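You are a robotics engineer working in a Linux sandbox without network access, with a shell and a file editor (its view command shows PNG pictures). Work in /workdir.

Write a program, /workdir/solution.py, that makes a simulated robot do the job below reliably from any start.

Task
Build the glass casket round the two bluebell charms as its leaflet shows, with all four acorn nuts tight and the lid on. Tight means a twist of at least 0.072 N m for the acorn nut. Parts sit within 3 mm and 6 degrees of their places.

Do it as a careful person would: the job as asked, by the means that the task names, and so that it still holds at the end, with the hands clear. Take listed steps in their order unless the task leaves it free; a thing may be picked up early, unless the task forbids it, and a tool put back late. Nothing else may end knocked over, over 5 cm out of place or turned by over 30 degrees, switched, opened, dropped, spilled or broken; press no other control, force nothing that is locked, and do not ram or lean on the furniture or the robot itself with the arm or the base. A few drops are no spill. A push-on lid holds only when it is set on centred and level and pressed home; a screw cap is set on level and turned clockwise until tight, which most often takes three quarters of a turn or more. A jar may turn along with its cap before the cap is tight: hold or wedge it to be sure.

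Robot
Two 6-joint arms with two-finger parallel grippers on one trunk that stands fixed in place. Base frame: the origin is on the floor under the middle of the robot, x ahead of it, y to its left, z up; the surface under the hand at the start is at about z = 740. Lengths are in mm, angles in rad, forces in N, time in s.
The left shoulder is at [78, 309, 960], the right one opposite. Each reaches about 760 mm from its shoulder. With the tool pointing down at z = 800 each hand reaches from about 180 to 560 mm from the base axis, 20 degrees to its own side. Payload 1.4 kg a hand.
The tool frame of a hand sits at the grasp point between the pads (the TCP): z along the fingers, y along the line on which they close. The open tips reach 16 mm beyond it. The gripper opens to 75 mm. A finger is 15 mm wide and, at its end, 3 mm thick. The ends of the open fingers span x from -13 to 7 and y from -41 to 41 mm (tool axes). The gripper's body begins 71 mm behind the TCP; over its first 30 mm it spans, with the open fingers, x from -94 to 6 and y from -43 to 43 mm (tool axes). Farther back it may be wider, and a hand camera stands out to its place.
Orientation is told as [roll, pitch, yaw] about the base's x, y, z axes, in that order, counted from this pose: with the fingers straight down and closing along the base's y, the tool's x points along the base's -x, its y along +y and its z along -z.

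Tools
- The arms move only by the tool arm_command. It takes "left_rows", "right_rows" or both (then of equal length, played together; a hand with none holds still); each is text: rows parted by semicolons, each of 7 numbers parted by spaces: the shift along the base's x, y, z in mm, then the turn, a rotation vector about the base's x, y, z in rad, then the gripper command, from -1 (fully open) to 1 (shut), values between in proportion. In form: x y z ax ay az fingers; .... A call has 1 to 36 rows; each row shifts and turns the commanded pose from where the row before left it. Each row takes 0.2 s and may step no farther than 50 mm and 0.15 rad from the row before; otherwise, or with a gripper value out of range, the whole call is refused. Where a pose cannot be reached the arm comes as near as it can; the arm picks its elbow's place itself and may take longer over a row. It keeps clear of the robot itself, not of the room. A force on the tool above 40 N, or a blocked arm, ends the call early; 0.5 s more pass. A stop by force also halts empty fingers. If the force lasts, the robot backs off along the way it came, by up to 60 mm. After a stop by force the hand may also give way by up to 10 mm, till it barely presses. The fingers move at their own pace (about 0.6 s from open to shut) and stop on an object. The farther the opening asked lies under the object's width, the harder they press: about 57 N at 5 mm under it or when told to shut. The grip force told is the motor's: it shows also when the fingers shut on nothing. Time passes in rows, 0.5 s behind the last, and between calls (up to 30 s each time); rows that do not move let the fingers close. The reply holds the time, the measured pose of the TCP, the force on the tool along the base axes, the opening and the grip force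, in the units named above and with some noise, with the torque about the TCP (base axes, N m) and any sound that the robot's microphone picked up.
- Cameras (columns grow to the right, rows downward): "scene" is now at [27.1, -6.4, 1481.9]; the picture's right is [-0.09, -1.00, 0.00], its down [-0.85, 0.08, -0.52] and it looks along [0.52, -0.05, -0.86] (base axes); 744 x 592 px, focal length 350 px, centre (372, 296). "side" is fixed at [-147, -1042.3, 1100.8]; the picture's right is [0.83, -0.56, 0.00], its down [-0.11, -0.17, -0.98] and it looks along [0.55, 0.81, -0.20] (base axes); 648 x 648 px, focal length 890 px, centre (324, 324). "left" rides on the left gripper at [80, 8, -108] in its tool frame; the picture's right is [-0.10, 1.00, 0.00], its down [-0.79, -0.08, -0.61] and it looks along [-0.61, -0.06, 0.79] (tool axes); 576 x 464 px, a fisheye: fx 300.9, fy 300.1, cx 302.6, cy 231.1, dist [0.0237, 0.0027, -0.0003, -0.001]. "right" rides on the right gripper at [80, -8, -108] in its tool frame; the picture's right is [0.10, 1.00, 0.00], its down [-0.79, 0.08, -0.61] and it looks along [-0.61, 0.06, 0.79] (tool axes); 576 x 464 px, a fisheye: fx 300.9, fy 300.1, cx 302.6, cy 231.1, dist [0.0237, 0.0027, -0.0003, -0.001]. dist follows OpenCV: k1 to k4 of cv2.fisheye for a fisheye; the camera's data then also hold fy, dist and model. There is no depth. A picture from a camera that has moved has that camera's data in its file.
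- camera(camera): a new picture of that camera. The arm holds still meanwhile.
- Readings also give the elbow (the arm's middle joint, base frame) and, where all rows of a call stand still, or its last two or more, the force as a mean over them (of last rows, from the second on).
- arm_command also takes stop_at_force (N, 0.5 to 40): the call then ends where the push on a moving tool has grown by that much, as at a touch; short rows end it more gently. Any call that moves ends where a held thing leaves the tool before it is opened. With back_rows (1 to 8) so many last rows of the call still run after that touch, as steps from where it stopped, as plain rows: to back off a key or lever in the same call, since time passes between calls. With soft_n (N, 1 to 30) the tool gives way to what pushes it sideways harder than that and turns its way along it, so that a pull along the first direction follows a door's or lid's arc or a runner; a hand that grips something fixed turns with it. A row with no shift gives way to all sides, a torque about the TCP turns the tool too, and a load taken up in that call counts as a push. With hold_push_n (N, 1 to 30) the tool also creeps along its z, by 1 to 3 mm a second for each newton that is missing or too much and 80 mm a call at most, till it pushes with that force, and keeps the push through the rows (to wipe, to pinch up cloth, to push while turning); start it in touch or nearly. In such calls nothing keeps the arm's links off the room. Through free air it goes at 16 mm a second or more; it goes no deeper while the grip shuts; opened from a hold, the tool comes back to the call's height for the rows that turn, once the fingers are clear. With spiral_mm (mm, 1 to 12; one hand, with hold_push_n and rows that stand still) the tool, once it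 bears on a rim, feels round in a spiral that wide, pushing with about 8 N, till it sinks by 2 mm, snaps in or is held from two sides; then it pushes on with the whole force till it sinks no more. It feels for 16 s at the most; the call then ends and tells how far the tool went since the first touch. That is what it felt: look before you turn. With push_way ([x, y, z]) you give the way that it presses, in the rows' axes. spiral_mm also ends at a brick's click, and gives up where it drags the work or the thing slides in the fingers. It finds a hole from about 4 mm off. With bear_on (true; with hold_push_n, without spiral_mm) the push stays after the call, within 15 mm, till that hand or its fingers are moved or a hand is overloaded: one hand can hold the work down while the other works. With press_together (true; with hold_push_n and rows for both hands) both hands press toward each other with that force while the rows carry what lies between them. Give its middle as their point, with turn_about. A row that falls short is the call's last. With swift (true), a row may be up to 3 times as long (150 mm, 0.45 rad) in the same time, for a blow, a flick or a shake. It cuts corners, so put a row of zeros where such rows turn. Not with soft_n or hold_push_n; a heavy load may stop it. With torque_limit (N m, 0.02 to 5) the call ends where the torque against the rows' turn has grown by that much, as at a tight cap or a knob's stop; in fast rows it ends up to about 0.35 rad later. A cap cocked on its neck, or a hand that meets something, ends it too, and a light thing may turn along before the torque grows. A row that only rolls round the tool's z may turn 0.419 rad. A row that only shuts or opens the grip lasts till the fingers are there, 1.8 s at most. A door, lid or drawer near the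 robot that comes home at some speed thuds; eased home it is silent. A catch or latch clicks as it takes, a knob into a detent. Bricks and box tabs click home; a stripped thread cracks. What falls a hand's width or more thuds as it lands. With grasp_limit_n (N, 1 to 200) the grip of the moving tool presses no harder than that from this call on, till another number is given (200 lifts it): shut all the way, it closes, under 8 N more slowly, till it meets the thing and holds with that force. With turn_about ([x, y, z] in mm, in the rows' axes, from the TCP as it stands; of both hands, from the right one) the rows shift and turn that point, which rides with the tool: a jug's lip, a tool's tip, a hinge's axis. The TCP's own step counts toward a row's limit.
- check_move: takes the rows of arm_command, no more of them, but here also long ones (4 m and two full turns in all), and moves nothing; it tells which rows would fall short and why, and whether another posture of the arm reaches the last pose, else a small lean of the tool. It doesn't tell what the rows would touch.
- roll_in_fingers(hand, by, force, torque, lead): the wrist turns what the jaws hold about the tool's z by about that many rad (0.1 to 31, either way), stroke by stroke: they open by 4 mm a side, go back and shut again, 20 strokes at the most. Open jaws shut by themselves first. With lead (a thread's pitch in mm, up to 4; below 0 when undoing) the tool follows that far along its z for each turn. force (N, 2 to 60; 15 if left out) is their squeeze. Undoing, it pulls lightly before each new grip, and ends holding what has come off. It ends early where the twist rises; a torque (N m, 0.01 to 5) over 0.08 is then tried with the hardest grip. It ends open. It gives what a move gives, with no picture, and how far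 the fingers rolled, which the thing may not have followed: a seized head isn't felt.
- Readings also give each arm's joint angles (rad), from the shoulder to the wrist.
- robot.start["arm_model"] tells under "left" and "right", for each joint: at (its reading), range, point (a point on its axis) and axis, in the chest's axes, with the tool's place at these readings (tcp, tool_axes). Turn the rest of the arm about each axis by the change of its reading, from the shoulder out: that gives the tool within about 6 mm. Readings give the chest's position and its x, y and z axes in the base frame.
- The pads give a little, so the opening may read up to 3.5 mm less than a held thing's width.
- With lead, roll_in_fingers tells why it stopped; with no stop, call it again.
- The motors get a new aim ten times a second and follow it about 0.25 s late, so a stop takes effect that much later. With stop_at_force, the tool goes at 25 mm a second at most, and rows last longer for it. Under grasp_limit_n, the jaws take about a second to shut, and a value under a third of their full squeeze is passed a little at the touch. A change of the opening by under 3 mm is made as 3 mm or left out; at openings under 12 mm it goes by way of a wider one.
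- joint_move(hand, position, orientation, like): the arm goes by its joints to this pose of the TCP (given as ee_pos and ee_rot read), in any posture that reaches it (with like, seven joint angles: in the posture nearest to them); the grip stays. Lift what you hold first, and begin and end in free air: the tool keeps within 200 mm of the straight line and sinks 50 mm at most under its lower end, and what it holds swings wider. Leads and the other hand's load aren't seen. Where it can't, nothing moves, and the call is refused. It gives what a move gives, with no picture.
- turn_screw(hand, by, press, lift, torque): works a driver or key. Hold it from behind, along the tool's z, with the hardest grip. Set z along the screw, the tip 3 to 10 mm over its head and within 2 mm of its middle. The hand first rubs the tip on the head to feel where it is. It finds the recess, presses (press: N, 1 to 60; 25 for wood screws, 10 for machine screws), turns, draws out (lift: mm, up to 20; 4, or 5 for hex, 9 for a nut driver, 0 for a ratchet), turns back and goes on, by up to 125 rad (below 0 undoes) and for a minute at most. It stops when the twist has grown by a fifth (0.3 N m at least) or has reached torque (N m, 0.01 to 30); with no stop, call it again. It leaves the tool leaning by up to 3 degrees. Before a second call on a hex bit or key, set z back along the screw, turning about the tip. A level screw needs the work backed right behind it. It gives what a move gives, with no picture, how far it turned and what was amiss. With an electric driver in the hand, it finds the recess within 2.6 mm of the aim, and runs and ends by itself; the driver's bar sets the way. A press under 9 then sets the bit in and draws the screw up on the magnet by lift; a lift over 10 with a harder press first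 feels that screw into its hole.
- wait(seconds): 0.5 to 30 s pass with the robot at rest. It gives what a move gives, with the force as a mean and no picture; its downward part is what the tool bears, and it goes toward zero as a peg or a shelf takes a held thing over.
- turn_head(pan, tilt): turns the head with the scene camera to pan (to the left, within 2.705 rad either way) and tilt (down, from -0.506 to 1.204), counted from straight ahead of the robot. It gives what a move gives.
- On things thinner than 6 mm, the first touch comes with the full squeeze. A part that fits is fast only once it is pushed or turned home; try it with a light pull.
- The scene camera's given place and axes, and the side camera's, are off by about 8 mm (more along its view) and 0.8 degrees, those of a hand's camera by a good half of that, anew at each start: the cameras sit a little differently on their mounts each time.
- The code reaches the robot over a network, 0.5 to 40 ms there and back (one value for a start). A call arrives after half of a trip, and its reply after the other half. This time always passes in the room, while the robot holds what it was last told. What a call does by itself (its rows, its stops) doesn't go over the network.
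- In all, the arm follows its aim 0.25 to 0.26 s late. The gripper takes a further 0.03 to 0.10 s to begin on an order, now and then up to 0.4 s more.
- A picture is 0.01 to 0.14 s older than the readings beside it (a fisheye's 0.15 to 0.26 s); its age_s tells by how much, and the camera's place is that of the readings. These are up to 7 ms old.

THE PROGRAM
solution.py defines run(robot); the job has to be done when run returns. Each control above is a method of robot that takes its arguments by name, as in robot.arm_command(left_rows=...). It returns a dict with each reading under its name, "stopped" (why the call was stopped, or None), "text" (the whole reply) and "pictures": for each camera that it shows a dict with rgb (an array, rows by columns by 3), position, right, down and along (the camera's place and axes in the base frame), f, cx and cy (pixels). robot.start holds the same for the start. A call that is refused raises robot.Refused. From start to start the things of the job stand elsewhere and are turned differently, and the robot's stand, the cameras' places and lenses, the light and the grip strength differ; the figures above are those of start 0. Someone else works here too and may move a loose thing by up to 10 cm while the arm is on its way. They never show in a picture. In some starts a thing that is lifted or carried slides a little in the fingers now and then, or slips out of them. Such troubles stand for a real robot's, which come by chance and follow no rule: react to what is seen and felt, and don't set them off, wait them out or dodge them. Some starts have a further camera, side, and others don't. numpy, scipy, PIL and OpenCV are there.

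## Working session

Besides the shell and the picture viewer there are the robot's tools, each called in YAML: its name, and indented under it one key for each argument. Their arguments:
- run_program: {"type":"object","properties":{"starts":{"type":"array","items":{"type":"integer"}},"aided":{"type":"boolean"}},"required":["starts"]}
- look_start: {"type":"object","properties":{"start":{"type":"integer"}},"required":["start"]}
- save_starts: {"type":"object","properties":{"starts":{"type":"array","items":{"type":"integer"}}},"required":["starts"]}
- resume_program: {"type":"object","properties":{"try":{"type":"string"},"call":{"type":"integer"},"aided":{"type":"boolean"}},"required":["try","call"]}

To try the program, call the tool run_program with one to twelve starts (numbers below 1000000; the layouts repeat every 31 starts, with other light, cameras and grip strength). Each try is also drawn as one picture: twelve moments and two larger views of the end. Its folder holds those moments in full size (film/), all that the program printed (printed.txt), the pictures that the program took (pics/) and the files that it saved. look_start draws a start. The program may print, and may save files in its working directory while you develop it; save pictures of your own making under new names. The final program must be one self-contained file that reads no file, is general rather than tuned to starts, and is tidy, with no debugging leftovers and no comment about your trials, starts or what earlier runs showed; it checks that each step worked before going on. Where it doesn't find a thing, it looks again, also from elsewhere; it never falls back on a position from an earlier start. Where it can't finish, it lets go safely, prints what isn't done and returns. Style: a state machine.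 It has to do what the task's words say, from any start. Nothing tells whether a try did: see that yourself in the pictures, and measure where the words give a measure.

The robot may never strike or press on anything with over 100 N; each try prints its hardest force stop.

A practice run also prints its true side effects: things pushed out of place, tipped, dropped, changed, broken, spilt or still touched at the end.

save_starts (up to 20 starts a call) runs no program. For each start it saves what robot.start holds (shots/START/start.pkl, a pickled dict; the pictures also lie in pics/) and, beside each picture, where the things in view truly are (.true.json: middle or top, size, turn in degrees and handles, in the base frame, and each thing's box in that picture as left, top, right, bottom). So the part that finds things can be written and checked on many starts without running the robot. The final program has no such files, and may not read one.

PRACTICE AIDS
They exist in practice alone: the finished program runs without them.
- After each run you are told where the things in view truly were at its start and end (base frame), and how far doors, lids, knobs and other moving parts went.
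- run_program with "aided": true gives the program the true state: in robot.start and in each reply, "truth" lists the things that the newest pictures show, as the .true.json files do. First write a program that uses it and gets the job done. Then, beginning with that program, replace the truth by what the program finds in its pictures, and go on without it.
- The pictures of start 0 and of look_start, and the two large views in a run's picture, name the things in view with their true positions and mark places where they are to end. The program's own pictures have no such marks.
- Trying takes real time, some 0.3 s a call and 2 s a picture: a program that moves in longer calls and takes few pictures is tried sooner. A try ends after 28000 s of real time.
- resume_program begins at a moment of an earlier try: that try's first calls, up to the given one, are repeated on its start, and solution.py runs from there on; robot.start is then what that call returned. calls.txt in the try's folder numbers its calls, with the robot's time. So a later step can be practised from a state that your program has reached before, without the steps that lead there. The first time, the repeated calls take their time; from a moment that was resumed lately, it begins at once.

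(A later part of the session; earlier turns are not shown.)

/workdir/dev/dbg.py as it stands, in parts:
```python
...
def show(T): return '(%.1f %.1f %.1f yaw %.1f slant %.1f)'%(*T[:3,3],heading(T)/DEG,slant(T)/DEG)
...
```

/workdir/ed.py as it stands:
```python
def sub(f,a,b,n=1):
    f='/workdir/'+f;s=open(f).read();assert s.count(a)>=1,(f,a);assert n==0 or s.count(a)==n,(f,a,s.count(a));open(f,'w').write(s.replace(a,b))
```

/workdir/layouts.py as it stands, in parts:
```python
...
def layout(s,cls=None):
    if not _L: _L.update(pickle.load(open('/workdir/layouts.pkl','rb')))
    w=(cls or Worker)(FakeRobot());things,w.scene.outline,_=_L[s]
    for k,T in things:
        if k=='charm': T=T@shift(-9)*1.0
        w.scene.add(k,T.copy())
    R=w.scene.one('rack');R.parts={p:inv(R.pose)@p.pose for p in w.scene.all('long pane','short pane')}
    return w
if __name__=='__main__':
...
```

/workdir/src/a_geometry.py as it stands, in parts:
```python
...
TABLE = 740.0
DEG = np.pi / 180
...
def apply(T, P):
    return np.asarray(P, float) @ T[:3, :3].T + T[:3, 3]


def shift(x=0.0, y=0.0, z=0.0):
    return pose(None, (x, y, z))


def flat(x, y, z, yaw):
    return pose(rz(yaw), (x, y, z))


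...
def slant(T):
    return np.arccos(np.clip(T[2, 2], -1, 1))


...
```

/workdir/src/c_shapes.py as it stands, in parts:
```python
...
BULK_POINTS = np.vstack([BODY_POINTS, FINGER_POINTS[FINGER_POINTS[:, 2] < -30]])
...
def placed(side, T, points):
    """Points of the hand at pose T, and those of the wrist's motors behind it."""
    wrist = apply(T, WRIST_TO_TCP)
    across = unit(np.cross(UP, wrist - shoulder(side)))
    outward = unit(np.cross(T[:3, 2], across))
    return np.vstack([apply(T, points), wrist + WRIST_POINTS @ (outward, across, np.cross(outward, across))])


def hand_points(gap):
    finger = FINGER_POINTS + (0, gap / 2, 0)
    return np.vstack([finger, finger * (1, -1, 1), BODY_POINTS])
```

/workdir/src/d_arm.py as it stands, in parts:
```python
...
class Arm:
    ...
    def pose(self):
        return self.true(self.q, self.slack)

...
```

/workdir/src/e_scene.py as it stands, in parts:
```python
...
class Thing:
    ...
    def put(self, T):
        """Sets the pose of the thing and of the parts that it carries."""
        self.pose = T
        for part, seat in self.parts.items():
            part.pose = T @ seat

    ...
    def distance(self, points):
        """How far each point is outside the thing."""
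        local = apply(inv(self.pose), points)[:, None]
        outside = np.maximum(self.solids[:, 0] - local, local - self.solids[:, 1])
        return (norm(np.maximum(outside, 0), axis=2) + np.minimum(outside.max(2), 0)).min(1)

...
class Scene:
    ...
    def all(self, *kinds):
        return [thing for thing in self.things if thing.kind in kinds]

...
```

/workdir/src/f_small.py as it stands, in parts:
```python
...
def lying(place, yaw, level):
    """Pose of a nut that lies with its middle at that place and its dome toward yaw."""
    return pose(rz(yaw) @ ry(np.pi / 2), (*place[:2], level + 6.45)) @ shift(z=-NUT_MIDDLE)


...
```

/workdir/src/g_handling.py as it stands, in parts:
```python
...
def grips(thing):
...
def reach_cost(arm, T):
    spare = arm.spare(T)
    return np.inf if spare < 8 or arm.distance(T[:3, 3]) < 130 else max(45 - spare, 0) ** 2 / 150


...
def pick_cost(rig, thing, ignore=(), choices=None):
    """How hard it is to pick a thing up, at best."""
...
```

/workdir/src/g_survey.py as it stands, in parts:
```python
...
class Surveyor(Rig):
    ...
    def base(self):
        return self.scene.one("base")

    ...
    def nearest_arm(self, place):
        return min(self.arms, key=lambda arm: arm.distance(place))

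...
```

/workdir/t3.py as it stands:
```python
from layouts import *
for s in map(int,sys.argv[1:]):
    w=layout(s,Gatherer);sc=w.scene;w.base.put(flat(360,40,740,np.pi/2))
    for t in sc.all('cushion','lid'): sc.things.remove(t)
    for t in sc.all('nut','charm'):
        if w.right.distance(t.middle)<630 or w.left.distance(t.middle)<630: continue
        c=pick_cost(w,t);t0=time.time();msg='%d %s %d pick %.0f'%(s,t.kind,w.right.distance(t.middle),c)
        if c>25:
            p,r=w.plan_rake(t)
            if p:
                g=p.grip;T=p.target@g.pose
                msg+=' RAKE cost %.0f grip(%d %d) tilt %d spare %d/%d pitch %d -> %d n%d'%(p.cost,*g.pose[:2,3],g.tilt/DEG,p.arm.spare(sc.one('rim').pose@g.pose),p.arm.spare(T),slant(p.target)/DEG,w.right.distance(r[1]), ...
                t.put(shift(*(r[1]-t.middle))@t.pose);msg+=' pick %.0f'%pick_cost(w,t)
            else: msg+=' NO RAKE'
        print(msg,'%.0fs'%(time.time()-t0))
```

```bash
cd /workdir; cat src/c_shapes.py src/f_sight.py src/f_small.py
```

```text
# ---------------------------------------------------------------- the parts (origin: middle of the underside)

CORNERS = np.array([(1, 1), (-1, 1), (-1, -1), (1, -1)])
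STUDS = CORNERS * (57.0, 37.0)
FLOOR, POST_TOP, STUD_TOP = 11.6, 58.0, 67.0
BOARD, RIM_THICK, RIM_REST = 8.0, 4.0, 17.0
PANE_HEIGHT, PANE_PITCH = 45.5, 48.0
RECESS, RECESS_FLOOR, BAIL = 26.2, 10.0, np.array([30.3, 0, 4.5])
LEAFLET_LEAN = 0.6
NUT_PROFILE = ((0, 5.6), (0.6, 6.2), (7.8, 6.2), (10.2, 5.3), (12.5, 4.5), (14.8, 3.05), (17.1, 0.3))


def base_shape():
    shape = Shape()
    shape.box((-64.75, -44.8, 7.8), (64.75, 44.8, FLOOR))
    for z in (7.8, FLOOR):
        shape.rectangle(64.75, 44.8, z, (20, 14))
    o, s, d = 6, 1.9, 2.6
    section = np.array([(o, o), (-o, o), (-o, s), (-d, s), (-d, -s), (-o, -s),
                        (-o, -o), (-s, -o), (-s, -d), (s, -d), (s, -o), (o, -o)])
    for sign, stud in zip(CORNERS, STUDS):
        outline = stud + section * sign
        shape.loop(outline, POST_TOP, (5, 2, 1, 1, 1, 2, 2, 1, 1, 1, 2, 5), 1.2)
        for i in (0, 1, 2, 5, 6, 7, 10, 11):
            shape.line([*outline[i], FLOOR], [*outline[i], POST_TOP], 9, 3)
        for a, b in (((-d, -d), (o, o)), ((-o, s), (o, o)), ((s, -o), (o, o)), ((-o, -o), (-s, -s))):
            shape.box([*(stud + sign * a), FLOOR], [*(stud + sign * b), POST_TOP])
        shape.rod([*stud, POST_TOP + 2], [*stud, STUD_TOP - 2], 2, 4)
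        shape.box([*(stud - 1.3), POST_TOP], [*(stud + 1.3), STUD_TOP])
    for sign in (1, -1):
        shape.rod((-35, sign * 30.8, 12.7), (35, sign * 30.8, 12.7), 0.85, 14)
        shape.rod((sign * 50.7, -17, 12.7), (sign * 50.7, 17, 12.7), 0.85, 8)
    return shape


def rim_shape():
    shape = Shape()
    for z in (0.5, RIM_THICK):
        shape.rectangle(63.85, 43.9, z, (20, 14))
        shape.rectangle(51.1, 31.05, z, (16, 10))
    for sign in (1, -1):
        shape.box((-63.85, sign * 31.05, 0.5), (63.85, sign * 43.9, RIM_THICK))
        shape.box((sign * 51.1, -43.9, 0.5), (sign * 63.85, 43.9, RIM_THICK))
    for stud in STUDS:
        shape.circle([*stud, RIM_THICK], 2.4, 8)
    return shape


def lid_shape():
    shape, x, y, c = Shape(), 56, 36, 11
    outline = [(c - x, -y), (x - c, -y), (x, c - y), (x, y - c), (x - c, y), (c - x, y), (-x, y - c), (-x, c - y)]
    shape.loop(outline, 10, (18, 3, 10, 3), 1.5)
    shape.rectangle(46, 26, 10, (16, 10))
    shape.box((-4.5, -4.5, 14), (4.5, 4.5, 26))
    shape.rod((0, 0, 20), (0, 0, 24.5), 7, 5)
    return shape


def cushion_shape():
    shape = Shape()
    shape.rectangle(49, 29, 12, (18, 10))
    shape.rectangle(48.4, 28.4, 0.3, (18, 10))
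    shape.box((-49, -29, 7), (49, 29, 12))
    shape.box((-48.4, -28.4, 0.3), (48.4, 28.4, 8))
    for sign in (1, -1):
        shape.circle((sign * RECESS, 0, 12), 18.4, 24)
    return shape


def disc_shape():
    shape = Convex(turned(((0, 16.4), (0.6, 17), (7.35, 17), (7.75, 16.6))))
    shape.circle((0, 0, 7.75), 14.7, 24)
    return shape


def add_bail(shape):
    """A charm's bail points along x."""
    shape.circle((BAIL[0], 0, BAIL[2]), 4.9, 12, 2.3)
    shape.rod((19, 0, BAIL[2]), (25, 0, BAIL[2]), 2, 4)
    shape.box((-12, -12, 0), (16.5, 12, 8))
    return shape


def add_pane(shape, half, y=0.0, z=0.0, covered=0.0):
    top, frame = z + PANE_HEIGHT, 3.3
    for s in (1, -1):
        face = y + 1.5 * s
        shape.line((-half, face, top), (half, face, top), 12, 3)
        shape.line((-half, face, top - frame), (half, face, top - frame), 12, 4)
        for end in (half, -half, half - frame, frame - half):
            shape.line((end, face, z + covered), (end, face, top), 7, 4)
        shape.box((s * half, y - 1.5, z), (s * (half - frame), y + 1.5, top))
    shape.box((-half, y - 1.5, top - frame), (half, y + 1.5, top))


def rack_shape(halves=(34, 54, 34, 54)):
    shape = Shape()
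    shape.rectangle(64.7, 94.6, BOARD, (16, 22))
    for k, half in enumerate(halves):
        y = (k - 1.5) * PANE_PITCH
        if half:
            add_pane(shape, half, y, BOARD, 2)
        for s in (1, -1):
            for side, z in ((2.27, 19.6), (7.9, 19.6), (7.9, BOARD)):
                shape.line((-28.5, y + s * side, z), (28.5, y + s * side, z), 8, 2)
            shape.box((-28.5, y + s * 2.27, BOARD), (28.5, y + s * 7.9, 19.6))
    return shape


# ---------------------------------------------------------------- the gripper (tool frame)

FINGER_INNER = np.array([(5.78, 0.19, 15.71), (-4.23, 0.2, 15.88), (-16.82, 0.22, 2.19), (-49.52, 2.44, -33.7)])
FINGER_OUTER = np.array([(6.71, 2.53, 16.95), (6.77, 7.67, -11.6), (6.85, 15.44, -30.44),
                         (6.67, 23.58, -49.58), (3.13, 26.12, -64.26)])
CAMERA_AXES = np.array([[-0.0975, -0.7874, -0.6087], [0.9952, -0.0771, -0.0596], [0, -0.6116, 0.7912]])


def nominal_mount(side):
    mirror = np.diag([1, side, 1]) @ CAMERA_AXES @ np.diag([side, 1, 1])
    return pose(rot(log(mirror)), (80, 8 * side, -108))


def open_gripper_shape(side):
    shape = Shape()
    for s in (1, -1):
        inner, outer = ((edge + (0, 37.5, 0)) * (1, s * side, 1) for edge in (FINGER_INNER, FINGER_OUTER))
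        for i, count in enumerate((4, 10) if s > 0 else (4, 10, 8)):
            shape.line(inner[i], inner[i + 1], count, 2)
        for i, count in enumerate((12, 8, 8, 4) if s > 0 else (12, 8, 8)):
            shape.line(outer[i], outer[i + 1], count, 2)
    shape.line((7.35, 10 * side, -63.8), (7.35, 26 * side, -63.8), 8, 0)
    shape.line((-0.22, -16 * side, -70.31), (-0.22, 0, -70.31), 8, 0)
    return shape


def gripper_solids(gap):
    """Convex pieces that cover the gripper as its own camera sees it."""
    tip = np.vstack([FINGER_INNER[:3], FINGER_OUTER[:2], (6.8, 0.5, -11.6), (-28, 1, -11.6)])
    root = np.vstack([FINGER_OUTER[1:], tip[-2:], FINGER_INNER[3], (6.8, 3, -72), (-94, 3, -66), (6.8, 26, -72)])
    fingers = [(piece + (0, gap / 2, 0)) * (1, s, 1) for s in (1, -1) for piece in (tip, root)]
    return fingers + [box_corners((-60, -43, -110), (8, 43, -63))]


def gripper_points():
    """Points on one finger (shut, at y > 0) and on the rest of the hand, for keeping clear of things."""
    finger = []
    for z in (16, 13, 10, 6, 2, -3, -8, -14, -20, -27, -34, -42, -50, -58, -66):
        rear = np.interp(-z, (-16, -2, 34, 50, 62), (-4.5, -17, -50, -72, -94))
        thick = np.interp(-z, (-16, 12, 30, 50, 64), (2.8, 7.7, 15.4, 23.6, 26))
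        xs = np.linspace(rear, 6.8, int((6.8 - rear) / 6) + 2)
        finger += [(x, y, z) for x in xs for y in (0.2, thick)]
        finger += [(x, y, z) for x in (rear, 6.8) for y in np.arange(5, thick - 2, 6)]
    body = list(itertools.product(np.linspace(-94, 7, 9), np.linspace(-43, 43, 8), (-71,)))
    body += itertools.product((-94, -44, 7), (-43, 0, 43), (-86, -101))
    body += [(-44 + 33 * np.cos(a), 33 * np.sin(a), z) for a in np.arange(8) * np.pi / 4 for z in (-130, -170, -210)]
    camera = box_corners((-14, -14, -24), (14, 14, 2)) @ CAMERA_AXES.T + (80, 0, -108)
    camera = np.vstack([camera + (0, y, 0) for y in (-8, 8)])
    return np.array(finger), np.vstack([body, camera])


FINGER_POINTS, BODY_POINTS = gripper_points()
BULK_POINTS = np.vstack([BODY_POINTS, FINGER_POINTS[FINGER_POINTS[:, 2] < -30]])


WRIST_POINTS = np.array(list(itertools.product((60, 100), (-30, 30), (-30, 45))) + list(itertools.product((-40, 40), (-40, 40), (45, 110))))


def placed(side, T, points):
    """Points of the hand at pose T, and those of the wrist's motors behind it."""
    wrist = apply(T, WRIST_TO_TCP)
    across = unit(np.cross(UP, wrist - shoulder(side)))
    outward = unit(np.cross(T[:3, 2], across))
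    return np.vstack([apply(T, points), wrist + WRIST_POINTS @ (outward, across, np.cross(outward, across))])


def hand_points(gap):
    finger = FINGER_POINTS + (0, gap / 2, 0)
    return np.vstack([finger, finger * (1, -1, 1), BODY_POINTS])


# ---------------------------------------------------------------- finding the large parts again

def in_sight(view, thing, share=0.55, within=300):
    eye = apply(inv(thing.pose), view.pose[:3, 3])
    return norm(eye) < within and len(edge_pixels(view, thing.shape, thing.pose)[0]) > share * len(thing.shape.edges(eye)[0])


RESTING = (20, 20, 0.2, 0.002, 0.002, 0.15)


def chart_of(scene, view, but=(), margin=3):
    """The chart of a picture, with the things in `but` left out."""
    bodies = [body for thing in but if thing.kind != "wall" for body in thing.bodies()]
    return Chart(view.without(*bodies, margin=margin), GRID[scene.free_around(GRID) > 15])


def sight(rig, view, thing, span=12, least=0.3, within=0, turn=0.25):
    """Fits a part that stands level on the table or its board, and learns from it. Tells whether it was found.

    With `within`, the part is first sought by its colours that far around.
    """
    shape, held, guess = thing.shape, view.arm.held, thing.pose
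    clear = view if held is None else view.without(held.corners())
    if within:
        rough = chart_of(rig.scene, clear).locate(paint_of(thing), guess, within, turn)
        say('   rough', thing.kind, rough.score, dif(guess, rough.pose))
        if rough.score < 0.25:
            return False
        guess = rough.pose
    fit = search(clear, shape, guess, span)
    if fit.score < least or slant(fit.pose) > 12 * DEG:
        return False
    thing.anchor = rig.learn(view, fit, TABLE + RIM_REST * (guess[2, 3] > TABLE + 8), thing.anchor)
    for other in rig.scene.things:
        if other.anchor is not None:
            other.put(flat(*rig.anchors[other.anchor]))
    clear.pose = view.pose
    thing.put(levelled(refine([clear], shape, fit.pose, RESTING, 3, thing.pose).pose))
    return True


CALIBRATION_VIEWS = ((0, 0.3, 0, 130), (-0.9, 0.1, 0.2, 110), (-1.8, 0, -0.2, 90), (-0.7, 0.7, 0, 80), (0, -0.4, 0.1, 80),
                     (0.6, 0.6, -0.1, 90), (1.8, 0.1, 0.2, 90), (1.0, -0.3, -0.2, 80), (0, 0, 0, 70))


def calibrate(rig, arm, things):
    """Looks at known parts from many sides, to learn the arm's errors and its camera's seat."""
    things = sorted(things, key=lambda thing: arm.distance(thing.place))
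    views = []
    for k, (turn, tilt, lean, distance) in enumerate(CALIBRATION_VIEWS):
        target = things[0] if tilt < 0 else things[k % len(things)]
        arm.travel(arm.viewpoint(target.place + (0, 0, 15), turn, tilt, lean, distance + 40 * (k < 2)))
        views.append(arm.look())
        if k == 1:
            arm.find_mount(views)
        for view in views if k == 1 else views[-1:] if k > 1 else ():
            for thing in things:
                view.pose = arm.true(view.q, view.slack) @ arm.mount
                if in_sight(view, thing):
                    sight(rig, view, thing, 15, within=70 * (k < 3 or thing.anchor is None))
    arm.find_mount(views)


# ---------------------------------------------------------------- finding charms and nuts from close by

def span_of(view, place, mm):
    return int(mm * view.focal[0] / norm(place - view.pose[:3, 3])) + 2


def levels_at(scene, place, margin):
    """The heights at which a small thing may lie there: on the table, on the nuts' board, or either."""
    if (abs(apply(inv(scene.one("base").pose), place)[:2]) < (55, 35)).all():
        return [TABLE + FLOOR + RECESS_FLOOR + 1]
    local = [abs(apply(inv(board.pose), place)[:2]) - board.solids[0, 1, :2] for board in scene.all("nut board")]
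    outside = min((side.max() for side in local), default=0)
    return [TABLE] * bool(outside > -margin) + [TABLE + BOARD] * bool(outside < margin)


def bail_merit(view, T):
    """How well the picture shows a dark bail where a charm at pose T would have it."""
    points, uv, _, normal = edge_pixels(view, SHAPES["bail"], T)
    if len(points) < 4:
        return 0.0
    core = np.c_[np.minimum(points[:, 0], BAIL[0]), 0 * points[:, 0], points[:, 2]]
    inside, outside = (view.sample(view.pixel(apply(T, core + (points - core) * k))[None])[0] for k in (0.45, 1.7))
    darker = np.log((outside[:, 1:].sum(1) + 8) / (inside[:, 1:].sum(1) + 8))
    return np.clip(darker, -0.2, 0.45).sum() / 20


def fit_charm(views, place, levels, spread=15):
    """A charm lying near that place, level or leaning on something. The last view counts most."""
    views = [view.lit(place) for view in views]
    view, disc = views[-1], SHAPES["disc"]
    guesses = [flat(*place[:2], z, 0) for z in levels]
    level = best(refine([view], disc, T, RESTING, 4) for T in slide(view, disc, guesses, span_of(view, place, spread), True))
    if level.pose is None:
        return level
    middle, leaning = apply(level.pose, (0, 0, 5)), []
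    for a in np.arange(8) * np.pi / 4:
        start = pose(rot(rz(a)[:, 0] * 20 * DEG), view.on_level(view.pixel(middle), TABLE + 11)) @ shift(z=-5)
        leaning.append(refine(views, disc, start, (20, 20, 1, 0.1, 0.1, 0.01), 6))
    leaning = best(fit for fit in leaning if 6 * DEG < slant(fit.pose) < 40 * DEG)
    rival = np.mean([refine([v], disc, level.pose, RESTING, 4).score for v in views])
    fit, free = (leaning, (20, 20, 0.2, 0.004, 0.004, 0.1)) if leaning.score > rival + 0.02 else (level, RESTING)
    turns = [fit.pose @ pose(rz(a)) for a in np.arange(0, 360, 3) * DEG]
    merits = [np.mean([bail_merit(v, T) for v in views]) for T in turns]
    fit = refine([view], SHAPES["charm"], turns[np.argmax(merits)], free, 3)
    fit.bail = max(merits)
    return fit


def lying(place, yaw, level):
    """Pose of a nut that lies with its middle at that place and its dome toward yaw."""
    return pose(rz(yaw) @ ry(np.pi / 2), (*place[:2], level + 6.45)) @ shift(z=-NUT_MIDDLE)


NUT_MIDDLE = 7.0


def outline_match(view, T, span):
    """Slides a nut's outline over the brass in the picture. Gives the match and the shift in pixels."""
    outline = cv2.convexHull(view.pixel(apply(T, SHAPES["nut"].skin)).astype(np.float32))[:, 0]
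    corner, size = np.floor(outline.min(0)) - 4, np.ptp(outline, axis=0).astype(int) + 10
    fine = np.zeros(4 * size[::-1], np.uint8)
    cv2.fillConvexPoly(fine, np.round(((outline - corner + 0.5) * 4 - 0.5) * 8).astype(np.int32), 255, shift=3)
    inside = cv2.resize(fine, size, interpolation=cv2.INTER_AREA).astype(np.float32) / 255
    around = cv2.dilate(inside, cv2.getStructuringElement(cv2.MORPH_ELLIPSE, (7, 7))) - inside
    grid = np.dstack(np.meshgrid(*(corner[i] - span + np.arange(size[i] + 2 * span) for i in (0, 1))))
    yellow, shown = view.sample(grid)[..., 0], view.shows(grid)
    full = max(np.sort((yellow * shown).ravel())[-int(0.35 * inside.sum()) - 1], 34)
    brass = np.clip((yellow / full - 0.62) / 0.22, -1, 1) * shown
    match = cv2.matchTemplate(brass.astype(np.float32), inside - 0.7 * around, cv2.TM_CCORR) / (inside + 0.7 * around).sum()
    away = norm(np.indices(match.shape) - span, axis=0) / span
    y, x = np.unravel_index((match - 0.1 * away ** 2 - (away > 1)).argmax(), match.shape)
    return match[y, x], np.array([x, y]) - span


def hole_merit(view, T):
    """Where the flat end of a nut at pose T faces the camera: whether its dark hole is there."""
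    facing = np.clip((unit(T[:3, 3] - view.pose[:3, 3]) @ T[:3, 2] - 0.1) / 0.3, 0, 1)
    spots = [(x, y, 0.8) for x in (-1, 0, 1) for y in (-1, 0, 1)] + list(SHAPES["nut"].skin[40:160:4] * (0.6, 0.6, 1))
    light = view.sample(view.pixel(apply(T, spots))[None])[0].sum(1)
    return facing * np.clip((0.55 - np.sort(light[:9])[2] / (np.percentile(light[9:], 75) + 1)) / 0.2, -1, 1)


def fit_nut(views, place, levels, spread=15):
    """A nut lying or standing near that place, in a few views. The last one gives the pose."""
    brass, fits = [view.brass() for view in views], []
    for level in levels:
        for T in [flat(*place[:2], level, 0)] + [lying(place, yaw, level) for yaw in np.arange(16) * np.pi / 8]:
            middle, poses, score = apply(T, (0, 0, NUT_MIDDLE)), [], 0
            for view, yellow in zip(views, brass):
                match, move = outline_match(yellow, T, span_of(view, middle, spread))
                poses.append(shift(*(view.on_level(view.pixel(middle) + move, middle[2]) - middle)) @ T)
                score += (match + 0.1 * hole_merit(view, poses[-1])) / len(views)
            fits.append((score, poses))
    finer = []
    for score, poses in sorted(fits, key=lambda fit: -fit[0])[:6]:
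        free = (20, 20, 0.02, 0.002, 0.002, 0.002 if slant(poses[0]) < 0.5 else 0.12)
        parts = [refine([view], SHAPES["nut"], T, free, 3) for view, T in zip(brass, poses)]
        score += np.mean([part.score + 0.1 * hole_merit(view, part.pose) for view, part in zip(views, parts)])
        apart = between(parts[0].pose @ shift(z=NUT_MIDDLE), parts[-1].pose @ shift(z=NUT_MIDDLE))
        finer.append(Fit(parts[-1].pose, score - 0.03 * max(norm(apart[:3]) - 2, 0) - 0.3 * max(abs(apart[5]) - 0.1, 0)))
    return best(finer)
```

```bash
cd /workdir; cat dev/x10.py dev/x11.py dev/x12.py dev/x13.py; cat lib.py | head -70; cat sv.py; grep -n "^def \|^class \|    def " src/b_vision.py src/f_chart.py
```

```text
def P(p): say('plan',p.arm.name,'tilt',p.grip.tilt/DEG,'cost',p.cost,show(p.target));return p
@guarded
def run(robot):
    w=restore(robot);sc=w.scene;B=w.base;R=sc.one('rack')
    free=[flat(0,s*37,FLOOR,0) for s in(1,-1)],[flat(s*57,0,FLOOR,np.pi/2) for s in(1,-1)]
    for pane in list(R.parts):
        F=free[pane.kind=='short pane']
        p=P(plan(w,pane,[(B.pose@T@pose(rz(d)),0) for T in F for d in HALVES]));seat=inv(B.pose)@p.target
        F[:]=[T for T in F if norm(T[:3,3]-seat[:3,3])>5]
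        a=w.fetch(pane,p);w.insert(a,seat,POST_TOP-FLOOR,.5);release(a,12);B.parts[pane]=seat
    checkpoint('panes',w)
    rim=sc.one('rim')
    p=P(plan(w,rim,[(B.pose@flat(0,0,POST_TOP,d),0) for d in HALVES]));seat=inv(B.pose)@p.target
    a=w.fetch(rim,p);w.insert(a,seat,STUD_TOP-POST_TOP,.6);release(a,24);B.parts[rim]=seat
    a.look();checkpoint('rim',w)
def P(p): say('plan',p.arm.name,'tilt',p.grip.tilt/DEG,'cost',p.cost,show(p.target));return p
@guarded
def run(robot):
    w=restore(robot);sc=w.scene;B=w.base;R=sc.one('rack')
    sc.add('nut board',sc.one('rim').pose*0+flat(525,-252,740,-1*DEG))
    nut=sc.all('nut')[1];stud=STUDS[0]
    T=[(B.pose@flat(*stud,POST_TOP+RIM_THICK,0),0)];ways=endings(w,nut,T,upright_nut_grips([0]))
    for _ in range(4):
        w.study(nut);say('nut',show(nut.pose),nut.pose[:3,2]);t0=time.time()
        if slant(nut.pose)<.5: break
        p=P(w.uprighting(nut,ways));say(time.time()-t0,'pointing',p.grip.pointing/DEG)
        w.shift_to(nut,p)
    checkpoint('stood',(w,nut))
    stud=min(STUDS,key=lambda s:w.right.distance(apply(B.pose,(*s,0))))
    T=[(B.pose@flat(*stud,POST_TOP+RIM_THICK,y),0) for y in np.arange(24)*np.pi/12]
    p=P(plan(w,nut,T,upright_nut_grips([0])));seat=inv(B.pose)@p.target
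    a=w.fetch(nut,p);goal=w.line_up(a,seat,8,.5);say('q',a.q/DEG)
    checkpoint('over',(w,nut,a,goal))
    for i in range(7):
        a.nudge((0,0,-2),hold=1);say(dif(goal,a.pose),a.reading[2,3]-a.aim[2,3],a.force)
    a.look()
    checkpoint('on',(w,nut,a,goal))
    r=w.call('roll_in_fingers',hand=a.name,by=6.0,force=15,torque=.075,lead=.7);print(r['text']);say(dif(goal,a.pose));a.look()
@guarded
def run(robot):
    w,nut,a,goal=restore(robot);B=w.base;seat=inv(B.pose)@goal@a.hold;stud=seat[:3,3]
    def at(c,yaw,z): return hand_pose((0,0,0),yaw)@shift(-1,0,0)+np.pad(np.array([[c[0]],[c[1]],[z]]),((0,1),(3,0)))
    def tq(): return np.round(w.reply[a.name+'_wrist_torque'][2],3)
    def turn(c,y0,y1,z,parts=3):
        out=[]
        for ys in np.array_split(np.linspace(y0,y1,int(abs(y1-y0)/.135)+2)[1:],parts):
            a.send([forward(a.side,a.motors(at(c,y,z))) for y in ys],hold=2)
            p=apply(a.pose,(1,0,0));out.append((tq(),*(p-(*c[:2],z)),*a.force))
        return np.array(out)
    c=apply(a.pose@a.hold,(0,0,0));z=a.pose[2,3];az=a.azimuth(c)
    lo,hi=[f(y for y in az+np.arange(-120,121,2)*DEG if a.spare(at(c,y,z))>10) for f in(min,max)];say('range',(lo-az)/DEG,(hi-az)/DEG)
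    y0=heading(a.pose@pose(DOWN))
    a.send([forward(a.side,a.motors(at(c,y0,z-7)))],hold=0)
    print(turn(c,y0,lo,z-7,2));a.held=None
    for k in range(7):
        a.grip=1-24/37.5;a.send([forward(a.side,a.motors(at(c,lo,z-2)))],hold=3)
        a.swing([at(c,lo,z+22)],hold=0);turn(c,lo,hi,z+22,1)
        v=a.look();old=B.pose;B.anchor=None;sight(w,v,B)
        tr=min(truth_of(robot,'acorn nut'),key=lambda t:-t['centre'][2])
        say('stroke',k,'base moved',dif(old,B.pose),tr['centre'],tr['yaw'],truth_of(robot,'casket base')[0]['yaw'])
        c=apply(B.pose,stud);zn=max(tr['centre'][2]-9,802)+c[2]-802;z=zn+2.5+16.8
        a.glide(at(c,hi,z+2),hold=1);a.settle(at(c,hi,z),(1.5,1.5,1.2),1*DEG,3);say('gap',a.shut(20),dif(at(c,hi,z),a.pose))
        a.send([forward(a.side,a.motors(at(c,hi,z-7)))],hold=0)
        print(turn(c,hi,lo,z-7))
    checkpoint('turned',(w,nut,a,c,z,lo,hi,stud))
@guarded
def run(robot):
    w,nut,a,c,z,lo,hi,stud=restore(robot);B=w.base
    def at(c,yaw,z): return hand_pose((0,0,0),yaw)@shift(-1,0,0)+np.pad(np.array([[c[0]],[c[1]],[z]]),((0,1),(3,0)))
    def tq(): return np.round(w.reply[a.name+'_wrist_torque'][2],3)
    def turn(c,y0,y1,z,parts=3):
        out=[]
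        for ys in np.array_split(np.linspace(y0,y1,int(abs(y1-y0)/.135)+2)[1:],parts):
            a.send([forward(a.side,a.motors(at(c,y,z))) for y in ys],hold=2)
            p=apply(a.pose,(1,0,0));out.append((tq(),(inverse(a.side,a.aim)[0][5]-a.q[5])/DEG,wrap(heading(a.pose@pose(DOWN))-ys[-1])/DEG,*(p-(*c[:2],z)),*a.force))
        return np.array(out)
    lo=hi-70*DEG
    for k,F in enumerate((20,30,45,200)):
        c=apply(B.pose,stud);z=c[2]+2.5+16.8
        a.glide(at(c,hi,z+2),hold=1);a.settle(at(c,hi,z),(1.5,1.5,1.2),1*DEG,3);say('gap',a.shut(F),w.reply['right_grip_force'],dif(at(c,hi,z),a.pose))
        a.send([forward(a.side,a.motors(at(c,hi,z-7)))],hold=0)
        print(turn(c,hi,lo,z-7,5))
        a.grip=1-24/37.5;a.send([forward(a.side,a.motors(at(c,lo,z-2)))],hold=3)
        a.swing([at(c,lo,z+22)],hold=0);turn(c,lo,hi,z+22,1)
        v=a.look();old=B.pose;B.anchor=None;_sight(w,v,B,60)
        tr=min(truth_of(robot,'acorn nut'),key=lambda t:-t['centre'][2]);by=truth_of(robot,'casket base')[0]['yaw']
        say('F',F,'base moved',dif(old,B.pose),tr['centre'],tr['yaw'],by,'rel',tr['yaw']-by)
        if abs(wrap(by*DEG-heading(B.pose),np.pi))>.1: break
import glob,pickle,json,sys,os,time
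for f in sorted(glob.glob('/workdir/src/*.py')): exec(compile(open(f).read(),f,'exec'))
np.set_printoptions(precision=2,suppress=True,linewidth=170)
from mont import montage
def show(T): return '(%.1f %.1f %.1f yaw %.1f slant %.1f)'%(*T[:3,3],heading(T)/DEG,slant(T)/DEG)
_logs={}
def logof(run):
    if run not in _logs: _logs[run]={e['index']:e for e in pickle.load(open(f'/workdir/runs/{run}/log.pkl','rb'))}
    return _logs[run]
def getview(run,i):
    e=logof(run)[i]
    if 'rgb' not in e['lens']: return oldview(run,i)
    v=View({**e['lens'],'rgb':cv2.imdecode(e['lens']['rgb'],1)});v.pose=e['pose'];v.e=e;v.gap=e['gap'];v.tool=e['tool'];v.index=i
    v.things={}
    for k,T in e['things']: v.things.setdefault(k,[]).append(T)
    for s in gripper_solids(e['gap']): v.hide(apply(inv(e['mount']),s))
    return v
def dif(A,B):
    e=between(A,B);return '(%.2f %.2f %.2f | %.2f %.2f %.2f)'%(*e[:3],*e[3:]/DEG)
def bgr(v): return np.ascontiguousarray(v.rgb[...,::-1])
def sheet(run,idx,cols=3,sc=1):
    ims=[]
    for i in idx or logof(run):
        a=bgr(getview(run,i));cv2.putText(a,str(i),(5,22),0,.7,(0,0,255),2);ims.append(a)
    montage(ims,cols,sc=sc)
def picfile(run,i):
    calls=[l.split() for l in open(f'/workdir/runs/{run}/calls.txt')];cams=[int(c[0]) for c in calls if 'camera' in c]
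    fs=sorted([f for f in glob.glob(f'/workdir/runs/{run}/pics/*.png') if int(os.path.basename(f).split('_')[0])>0],key=lambda f:int(os.path.basename(f).split('_')[0]))
    if len(fs)==len(cams): return fs[cams.index(i)]
    p=logof(run)[i]['lens']['position']
    return min(fs,key=lambda f:norm(np.array(json.load(open(f[:-4]+'.json')).get('position',(0,0,0)))-p))
def oldview(run,i):
    e=logof(run)[i];f=picfile(run,i)
    v=View({**e['lens'],'rgb':np.ascontiguousarray(cv2.imread(f)[...,::-1])});v.pose=e['pose'];v.e=e
    if 'mount' in e:
        v.gap=e['gap']
        for s in gripper_solids(e['gap']): v.hide(apply(inv(e['mount']),s))
    return v
def zoom(v,box,s,gain=1.3):
    x0,y0,x1,y1=box
    a=cv2.warpAffine(np.ascontiguousarray(v.rgb[...,::-1]),np.array([[1/s,0,x0],[0,1/s,y0]]),(int((x1-x0)*s),int((y1-y0)*s)),flags=cv2.INTER_CUBIC|cv2.WARP_INVERSE_MAP)
    return (255*(a/255.)**(1/gain)).astype(np.uint8)
def dots(a,uv,box,s,col,r=1):
    for u in np.reshape(uv,(-1,2)): cv2.circle(a,tuple(np.round((u-box[:2])*s*8).astype(int)),int(8*r),col,-1,cv2.LINE_AA,3)
def draw(v,shape,T,s=None,box=None,gain=1.3,W=750):
    P,uv,t,n=edge_pixels(v,shape,T);off,st=nearest_edges(v,uv,t,n,2,1)
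    box=np.array((*(uv.min(0)-10),*(uv.max(0)+10)) if box is None else box,float)
    s=s or W/max(box[2]-box[0],(box[3]-box[1])*1.3)
    a=zoom(v,box,s,gain);ok=(abs(off)<.7)&(st>0);dots(a,uv[ok],box,s,(0,255,0));dots(a,uv[~ok],box,s,(0,0,255));return a
def moves(run,lo=0,hi=1e9):
    for m in pickle.load(open(f'/workdir/runs/{run}/moves.pkl','rb')):
        if lo<=m['call']<=hi:
            s=1 if m['arm']=='left' else -1
            a=forward(s,m['qa']);r=forward(s,m['q'])
            print(m['call'],m['arm'][0],'K' if m['known'] else '?',m['n'],m['hold'],np.round(m['pose'][:3,3],1),'lag',np.round(r[:3,3]-a[:3,3],1),'F',m['force'],m['gap'],m['opt'] or '')
def load(path):
    G=globals()
    class U(pickle.Unpickler):
        def persistent_load(s,i): return None if i in('!robot','!none') or type(i) is tuple else G[i]
    return U(open('/workdir/runs/'+path,'rb')).load()[1]
def plot(sc,extra=(),s=1.0,pts=()):
    a=np.full((int(800*s),int(1300*s),3),255,np.uint8)
    px=lambda P:np.round(np.c_[(550-P[:,1])*s,(900-P[:,0])*s]).astype(np.int32)
    if sc.outline is not None: cv2.polylines(a,[px(np.array(sc.outline))],True,(255,120,0),1)
    for side in(1,-1):
        for r in(460,525,680): cv2.circle(a,tuple(px(shoulder(side)[None])[0].tolist()),int(r*s),(220,220,220),1)
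    for t in list(sc.things)+list(extra):
        for lo,hi in t.solids: cv2.polylines(a,[cv2.convexHull(px(apply(t.pose,box_corners(lo,hi))))],True,(0,0,255) if t in extra else (0,0,0) if t.kind in SOLIDS else (0,150,0),1)
    for p in pts: cv2.circle(a,tuple(px(np.array(p)[None])[0].tolist()),3,(255,0,255),-1)
    return a
from lib import *
def scene_data(s):
    p,t=pickle.load(open(glob.glob(f'/workdir/runs/*_start{s}/scene.pkl')[0],'rb'))[0]
    return View(p),t
def true_things(t):
    sc=Scene();get=lambda n:[k for k in t if k['name']==n]
    for n,k,z in(('casket base','base',740),('casket rim','rim',757),('casket lid','lid',740),('velvet cushion','cushion',740),('casket rim','rim board',740),('acorn board','nut board',740)):
        for a in get(n): sc.add(k,flat(*a['centre'][:2],z,(a['yaw']+90*(k=='nut board'))*DEG))
    ps=sorted(get('long pane')+get('short pane'),key=lambda t:t['centre'][0])
    c=np.mean([t['centre'] for t in ps],0);R=sc.add('rack',flat(*c[:2],740,ps[0]['yaw']*DEG))
    for k,a in enumerate(ps): R.parts[sc.add(a['name'],R.pose@shift(0,(k-1.5)*48,8))]=shift(0,(k-1.5)*48,8)
    for a in get('bluebell charm'): sc.add('charm',flat(*a['centre'][:2],a['centre'][2]-6,a['yaw']*DEG+np.pi/2))
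    for a in get('acorn nut'): sc.add('nut',shift(*a['centre'])@pose(rz(a['yaw']*DEG)@rx(a['tilt']*DEG))@shift(z=-9))
    return sc
def joint(things):
    sh=Shape()
    for th in things: sh.join(th.shape,th.pose)
    sh.boxes=[];return sh
def corrected(s):
    v,t=scene_data(s);sc=true_things(t);sh=joint(sc.all('base','rim','lid','cushion','rack'))
    c=sc.one('base').place;sh2=Shape().join(sh,shift(*-c))
    gs=[pose(rz(a*DEG),c) for a in(-2,-1,0,1,2)]
    f=best(refine([v],sh2,T,(30,30,20,.02,.02,.03),4,prior=shift(*c)) for T in slide(v,sh2,gs,16)[:3])
    old=v.pose;v.pose=shift(*c)@inv(f.pose)@v.pose
    return v,sc,f,old
if __name__=='__main__':
  for s in range(31,42):
    v,sc,f,old=corrected(s);lg=np.log(v.image+4);F=np.dstack([lg[...,0]-lg[...,2],lg[...,1]-(lg[...,0]+lg[...,2])/2,lg.mean(2)]).astype(np.float32)
    def at(k,P):
        T=sc.one(k).pose if k else np.eye(4);return np.median(v.sample(v.pixel(apply(T,P))[None],F)[0],0)
    c=sc.one('cushion').place
    tb=at(None,[c+(70*np.cos(a),70*np.sin(a),0) for a in range(20)])
    print(s,round(f.score,2),dif(old,v.pose),'tb',tb,'cu',at('cushion',[(x,0,12) for x in range(-40,40,5)])-tb,'wood',at('base',[(x,0,12) for x in range(-30,30,5)])-tb,'lid',at('lid',[(x,y,10) for x in range(-30,30,5) for y in(-31,31)])-tb,'gl',at('lid',[(x,0,6) for x in(-35,-30,30,35)])-tb,'rim',at('rim',[(x,y,4) for x in range(-40,40,5) for y in(-37,37)])-tb,'cream',at('rack',[(x,y,8) for x in(-50,50) for y in(-85,-70,-60)])-tb)
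src/b_vision.py:5:class View:
src/b_vision.py:8:    def __init__(self, picture):
src/b_vision.py:21:    def _stretch(self, angle):
src/b_vision.py:25:    def project(self, P):
src/b_vision.py:35:    def pixel(self, P):
src/b_vision.py:38:    def ray(self, uv):
src/b_vision.py:47:    def on_level(self, uv, z):
src/b_vision.py:51:    def sample(self, uv, image=None):
src/b_vision.py:57:    def shows(self, uv):
src/b_vision.py:62:    def hide(self, P, margin=3):
src/b_vision.py:71:    def brass(self):
src/b_vision.py:75:    def showing(self, grey):
src/b_vision.py:80:    def lit(self, place, radius=35.0):
src/b_vision.py:90:    def without(self, *bodies, margin=3):
src/b_vision.py:101:def box_corners(low, high):
src/b_vision.py:105:class Shape:
src/b_vision.py:108:    def __init__(self):
src/b_vision.py:112:    def _add(self, points, tangents):
src/b_vision.py:116:    def line(self, a, b, count, trim=1.0):
src/b_vision.py:122:    def loop(self, corners, z, counts, trim=1.0):
src/b_vision.py:126:    def rectangle(self, x, y, z, counts):
src/b_vision.py:129:    def circle(self, centre, radius, count, half_arc=np.pi):
src/b_vision.py:134:    def rod(self, a, b, radius, count):
src/b_vision.py:137:    def box(self, a, b):
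src/b_vision.py:140:    def join(self, other, T, edges=True):
src/b_vision.py:149:    def edges(self, eye):
src/b_vision.py:171:def turned(profile):
src/b_vision.py:176:class Convex(Shape):
src/b_vision.py:179:    def __init__(self, skin):
src/b_vision.py:183:    def edges(self, eye):
src/b_vision.py:198:def edge_pixels(view, shape, T):
src/b_vision.py:210:def nearest_edges(view, uv, along, normal, span, sigma):
src/b_vision.py:225:class Fit:
src/b_vision.py:228:    def __init__(self, T, score=0.0, count=0, information=None):
src/b_vision.py:232:def best(fits):
src/b_vision.py:239:def refine(views, shape, T, spread=FREE, span=8, prior=None, axes=np.eye(3)):
src/b_vision.py:268:def edge_maps(view):
src/b_vision.py:280:def slide(view, shape, guesses, span, level=False):
src/b_vision.py:301:def search(view, shape, T, span, turns=(-0.08, -0.04, 0, 0.04, 0.08), scales=(0.95, 1, 1.05), **options):
src/f_chart.py:5:def pane_paint(k, half):
src/f_chart.py:31:def paint_of(thing):
src/f_chart.py:38:def ramp(value, zero, one):
src/f_chart.py:42:def overlooks(view, spots):
src/f_chart.py:49:class Chart:
src/f_chart.py:52:    def __init__(self, view, blue_spots):
src/f_chart.py:72:    def values(self, tint, points):
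src/f_chart.py:77:    def merits(self, paint, poses):
src/f_chart.py:83:    def locate(self, paint, near, radius, turn=np.pi, cell=5.0):
src/f_chart.py:99:    def climb(self, paint, T):
src/f_chart.py:106:    def table_outline(self):
src/f_chart.py:114:    def small_things(self, close=True):
src/f_chart.py:121:        def mean(image, inner, outer):
src/f_chart.py:147:def lay_out(view):
src/f_chart.py:153:    def add(thing, radius, turn, least):
```

```bash
cd /workdir; cat > t4.py <<'E'
from layouts import *
w=layout(int(sys.argv[1]),Gatherer);sc=w.scene;w.base.put(flat(360,40,740,np.pi/2))
for t in sc.all('cushion','lid'): sc.things.remove(t)
for t in sc.all('nut'):
    a=w.nearest_arm(t.middle)
    print(show(t.pose),round(a.distance(t.middle)),pick_cost(w,t))
    G=grips(t);rc=[reach_cost(a,t.pose@g.pose) for g in G]
    ok=[g for g,c in zip(G,rc) if c<np.inf]
    print(len(G),len(ok))
    for g in ok[:5]:
        T=t.pose@g.pose
        pts=placed(a.side,T,hand_points(g.opening))
        print('  tilt',round(g.tilt/DEG),T[:3,3],'bulk',apply(T,BULK_POINTS)[:,2].min()-TABLE,[(o.kind,round(o.distance(pts).min(),1)) for o in sc.things if o is not t and o.distance(pts).min()<5])
E
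python3 t4.py 0; python3 t4.py 2
```

```text
(613.1 -314.1 755.0 yaw 154.0 slant 90.0) 556 inf
306 0
(689.5 -247.8 747.0 yaw -150.0 slant 90.0) 629 inf
306 0
(642.9 -247.0 747.0 yaw -6.0 slant 90.0) 584 inf
306 66
  tilt 20 [ 630.12 -250.11  747.95] bulk -54.35871409962681 [('rim', np.float64(-0.7)), ('rim board', np.float64(-2.9)), ('charm', np.float64(-0.7)), ('nut board', np.float64(-4.0))]
  tilt -35 [ 631.32 -261.64  747.  ] bulk -36.0 [('charm', np.float64(-2.4)), ('nut', np.float64(-0.4)), ('nut board', np.float64(-1.0)), ('bead board', np.float64(-7.0))]
  tilt -30 [ 630.97 -260.68  747.  ] bulk -36.0 [('charm', np.float64(-2.9)), ('nut', np.float64(-0.4)), ('nut', np.float64(2.0)), ('nut board', np.float64(-1.0)), ('bead board', np.float64(-7.0))]
  tilt 40 [ 631.61 -244.61  747.  ] bulk -36.0 [('rim', np.float64(-0.4)), ('rim board', np.float64(-2.0)), ('nut board', np.float64(4.9))]
  tilt 45 [ 632.24 -243.91  747.  ] bulk -36.0 [('rim', np.float64(-0.4)), ('rim board', np.float64(-2.7))]
(506.4 -318.4 755.0 yaw 73.0 slant 90.0) 454 inf
306 59
  tilt 10 [ 509.41 -331.9   755.89] bulk -70.59654625782241 [('nut board', np.float64(-3.9)), ('bead board', np.float64(-14.3))]
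  tilt 15 [ 509.18 -332.09  756.83] bulk -61.9604941994786 [('nut board', np.float64(-3.9)), ('bead board', np.float64(-16.8))]
  tilt 20 [ 508.99 -332.16  757.75] bulk -52.79555371205788 [('nut board', np.float64(-3.9)), ('bead board', np.float64(-14.8))]
  tilt 25 [ 508.85 -332.09  758.64] bulk -43.17147552661231 [('nut board', np.float64(-4.0)), ('bead board', np.float64(-14.8))]
  tilt 30 [ 508.74 -331.9   759.51] bulk -33.16150468931016 [('nut board', np.float64(-3.8)), ('bead board', np.float64(-14.9))]
(279.7 -222.0 747.0 yaw 2.0 slant 90.0) 231 inf
306 16
  tilt 40 [ 268.21 -223.54  749.13] bulk -40.291619744402624 [('slab', np.float64(-23.5))]
  tilt 45 [ 268.74 -222.81  749.39] bulk -36.574949084482455 [('slab', np.float64(-27.6))]
  tilt 30 [ 267.46 -222.85  747.  ] bulk -36.0 []
  tilt 35 [ 267.72 -221.99  747.  ] bulk -36.0 []
  tilt 40 [ 268.12 -221.17  747.  ] bulk -36.0 []
(395.2 6.7 747.0 yaw -66.0 slant 90.0) 443 inf
306 27
  tilt -35 [379.8   10.77 751.55] bulk -16.44803976873243 [('base', np.float64(-5.8)), ('slab', np.float64(-16.6))]
  tilt -35 [381.52  11.54 753.12] bulk -13.666211495123093 [('base', np.float64(-5.5))]
  tilt -30 [381.68  12.1  752.47] bulk -26.209576110006083 [('base', np.float64(-5.6))]
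  tilt -25 [381.91  12.57 751.77] bulk -38.57410617716562 [('base', np.float64(-5.7)), ('nut', np.float64(4.8))]
  tilt -35 [383.63  12.48 753.96] bulk -8.830006835902395 [('base', np.float64(-5.8))]
(317.9 -157.8 747.0 yaw -139.0 slant 90.0) 293 inf
306 0
(361.5 35.0 747.0 yaw 177.0 slant 90.0) 397 inf
306 0
```

```bash
cd /workdir; python3 - <<'E'
from ed import sub
sub('layouts.py',"        if k=='charm': T=T@shift(-9)*1.0\n","        if k=='charm': T=T@shift(-9)*1.0\n        if k=='nut' and slant(T)>.5:\n            m=apply(T,(0,0,7));T=lying(m,np.arctan2(T[1,2],T[0,2]),740+8*(m[2]>751))\n")
E
cat ed.py; (python3 t3.py 0 1 2 3 4 5 6 7 8 9 > /tmp/a.txt &  python3 t3.py 10 12 15 16 17 19 22 25 26 30 > /tmp/b.txt; wait); cat /tmp/a.txt /tmp/b.txt
```

```text
def sub(f,a,b,n=1):
    f='/workdir/'+f;s=open(f).read();assert s.count(a)>=1,(f,a);assert n==0 or s.count(a)==n,(f,a,s.count(a));open(f,'w').write(s.replace(a,b))
1 charm 724 pick inf NO RAKE 6s
2 charm 659 pick 23 0s
3 charm 665 pick 13 0s
4 nut 733 pick inf RAKE cost 49 grip(51 -37) tilt 51 spare 10/10 pitch 8 -> 670 n10 pick 11 5s
6 nut 697 pick inf RAKE cost 10 grip(51 -37) tilt 51 spare 45/52 pitch 8 -> 628 n11 pick 6 16s
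7 charm 647 pick inf RAKE cost 15 grip(51 -37) tilt 51 spare 52/50 pitch 14 -> 635 n4 pick 18 11s
8 nut 649 pick 22 0s
10 charm 703 pick inf RAKE cost 7 grip(52 -37) tilt 55 spare 36/36 pitch 8 -> 608 n14 pick 9 10s
10 nut 700 pick inf RAKE cost 5 grip(51 -37) tilt 51 spare 39/42 pitch 8 -> 612 n13 pick 15 12s
12 charm 695 pick inf RAKE cost 10 grip(57 -31) tilt 55 spare 147/36 pitch 6 -> 627 n11 pick 8 8s
15 nut 691 pick inf RAKE cost 5 grip(51 -37) tilt 51 spare 77/51 pitch 8 -> 611 n12 pick 17 6s
16 nut 691 pick inf RAKE cost 4 grip(52 -37) tilt 55 spare 54/53 pitch 8 -> 596 n14 pick 2 5s
17 charm 654 pick inf RAKE cost 8 grip(57 -31) tilt 55 spare 223/52 pitch 14 -> 608 n8 pick 12 9s
19 charm 677 pick inf RAKE cost 8 grip(50 -37) tilt 47 spare 95/46 pitch 6 -> 590 n13 pick 6 6s
22 charm 632 pick 9 0s
25 charm 709 pick inf RAKE cost 10 grip(51 -37) tilt 51 spare 70/36 pitch 6 -> 623 n15 pick 16 8s
26 charm 718 pick inf RAKE cost 13 grip(52 -37) tilt 55 spare 62/36 pitch 8 -> 611 n16 pick 7 14s
26 nut 712 pick inf RAKE cost 9 grip(51 -37) tilt 51 spare 62/35 pitch 8 -> 616 n14 pick 12 6s
30 charm 672 pick inf RAKE cost 2 grip(50 -37) tilt 43 spare 186/69 pitch 0 -> 578 n15 pick 9 3s
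```

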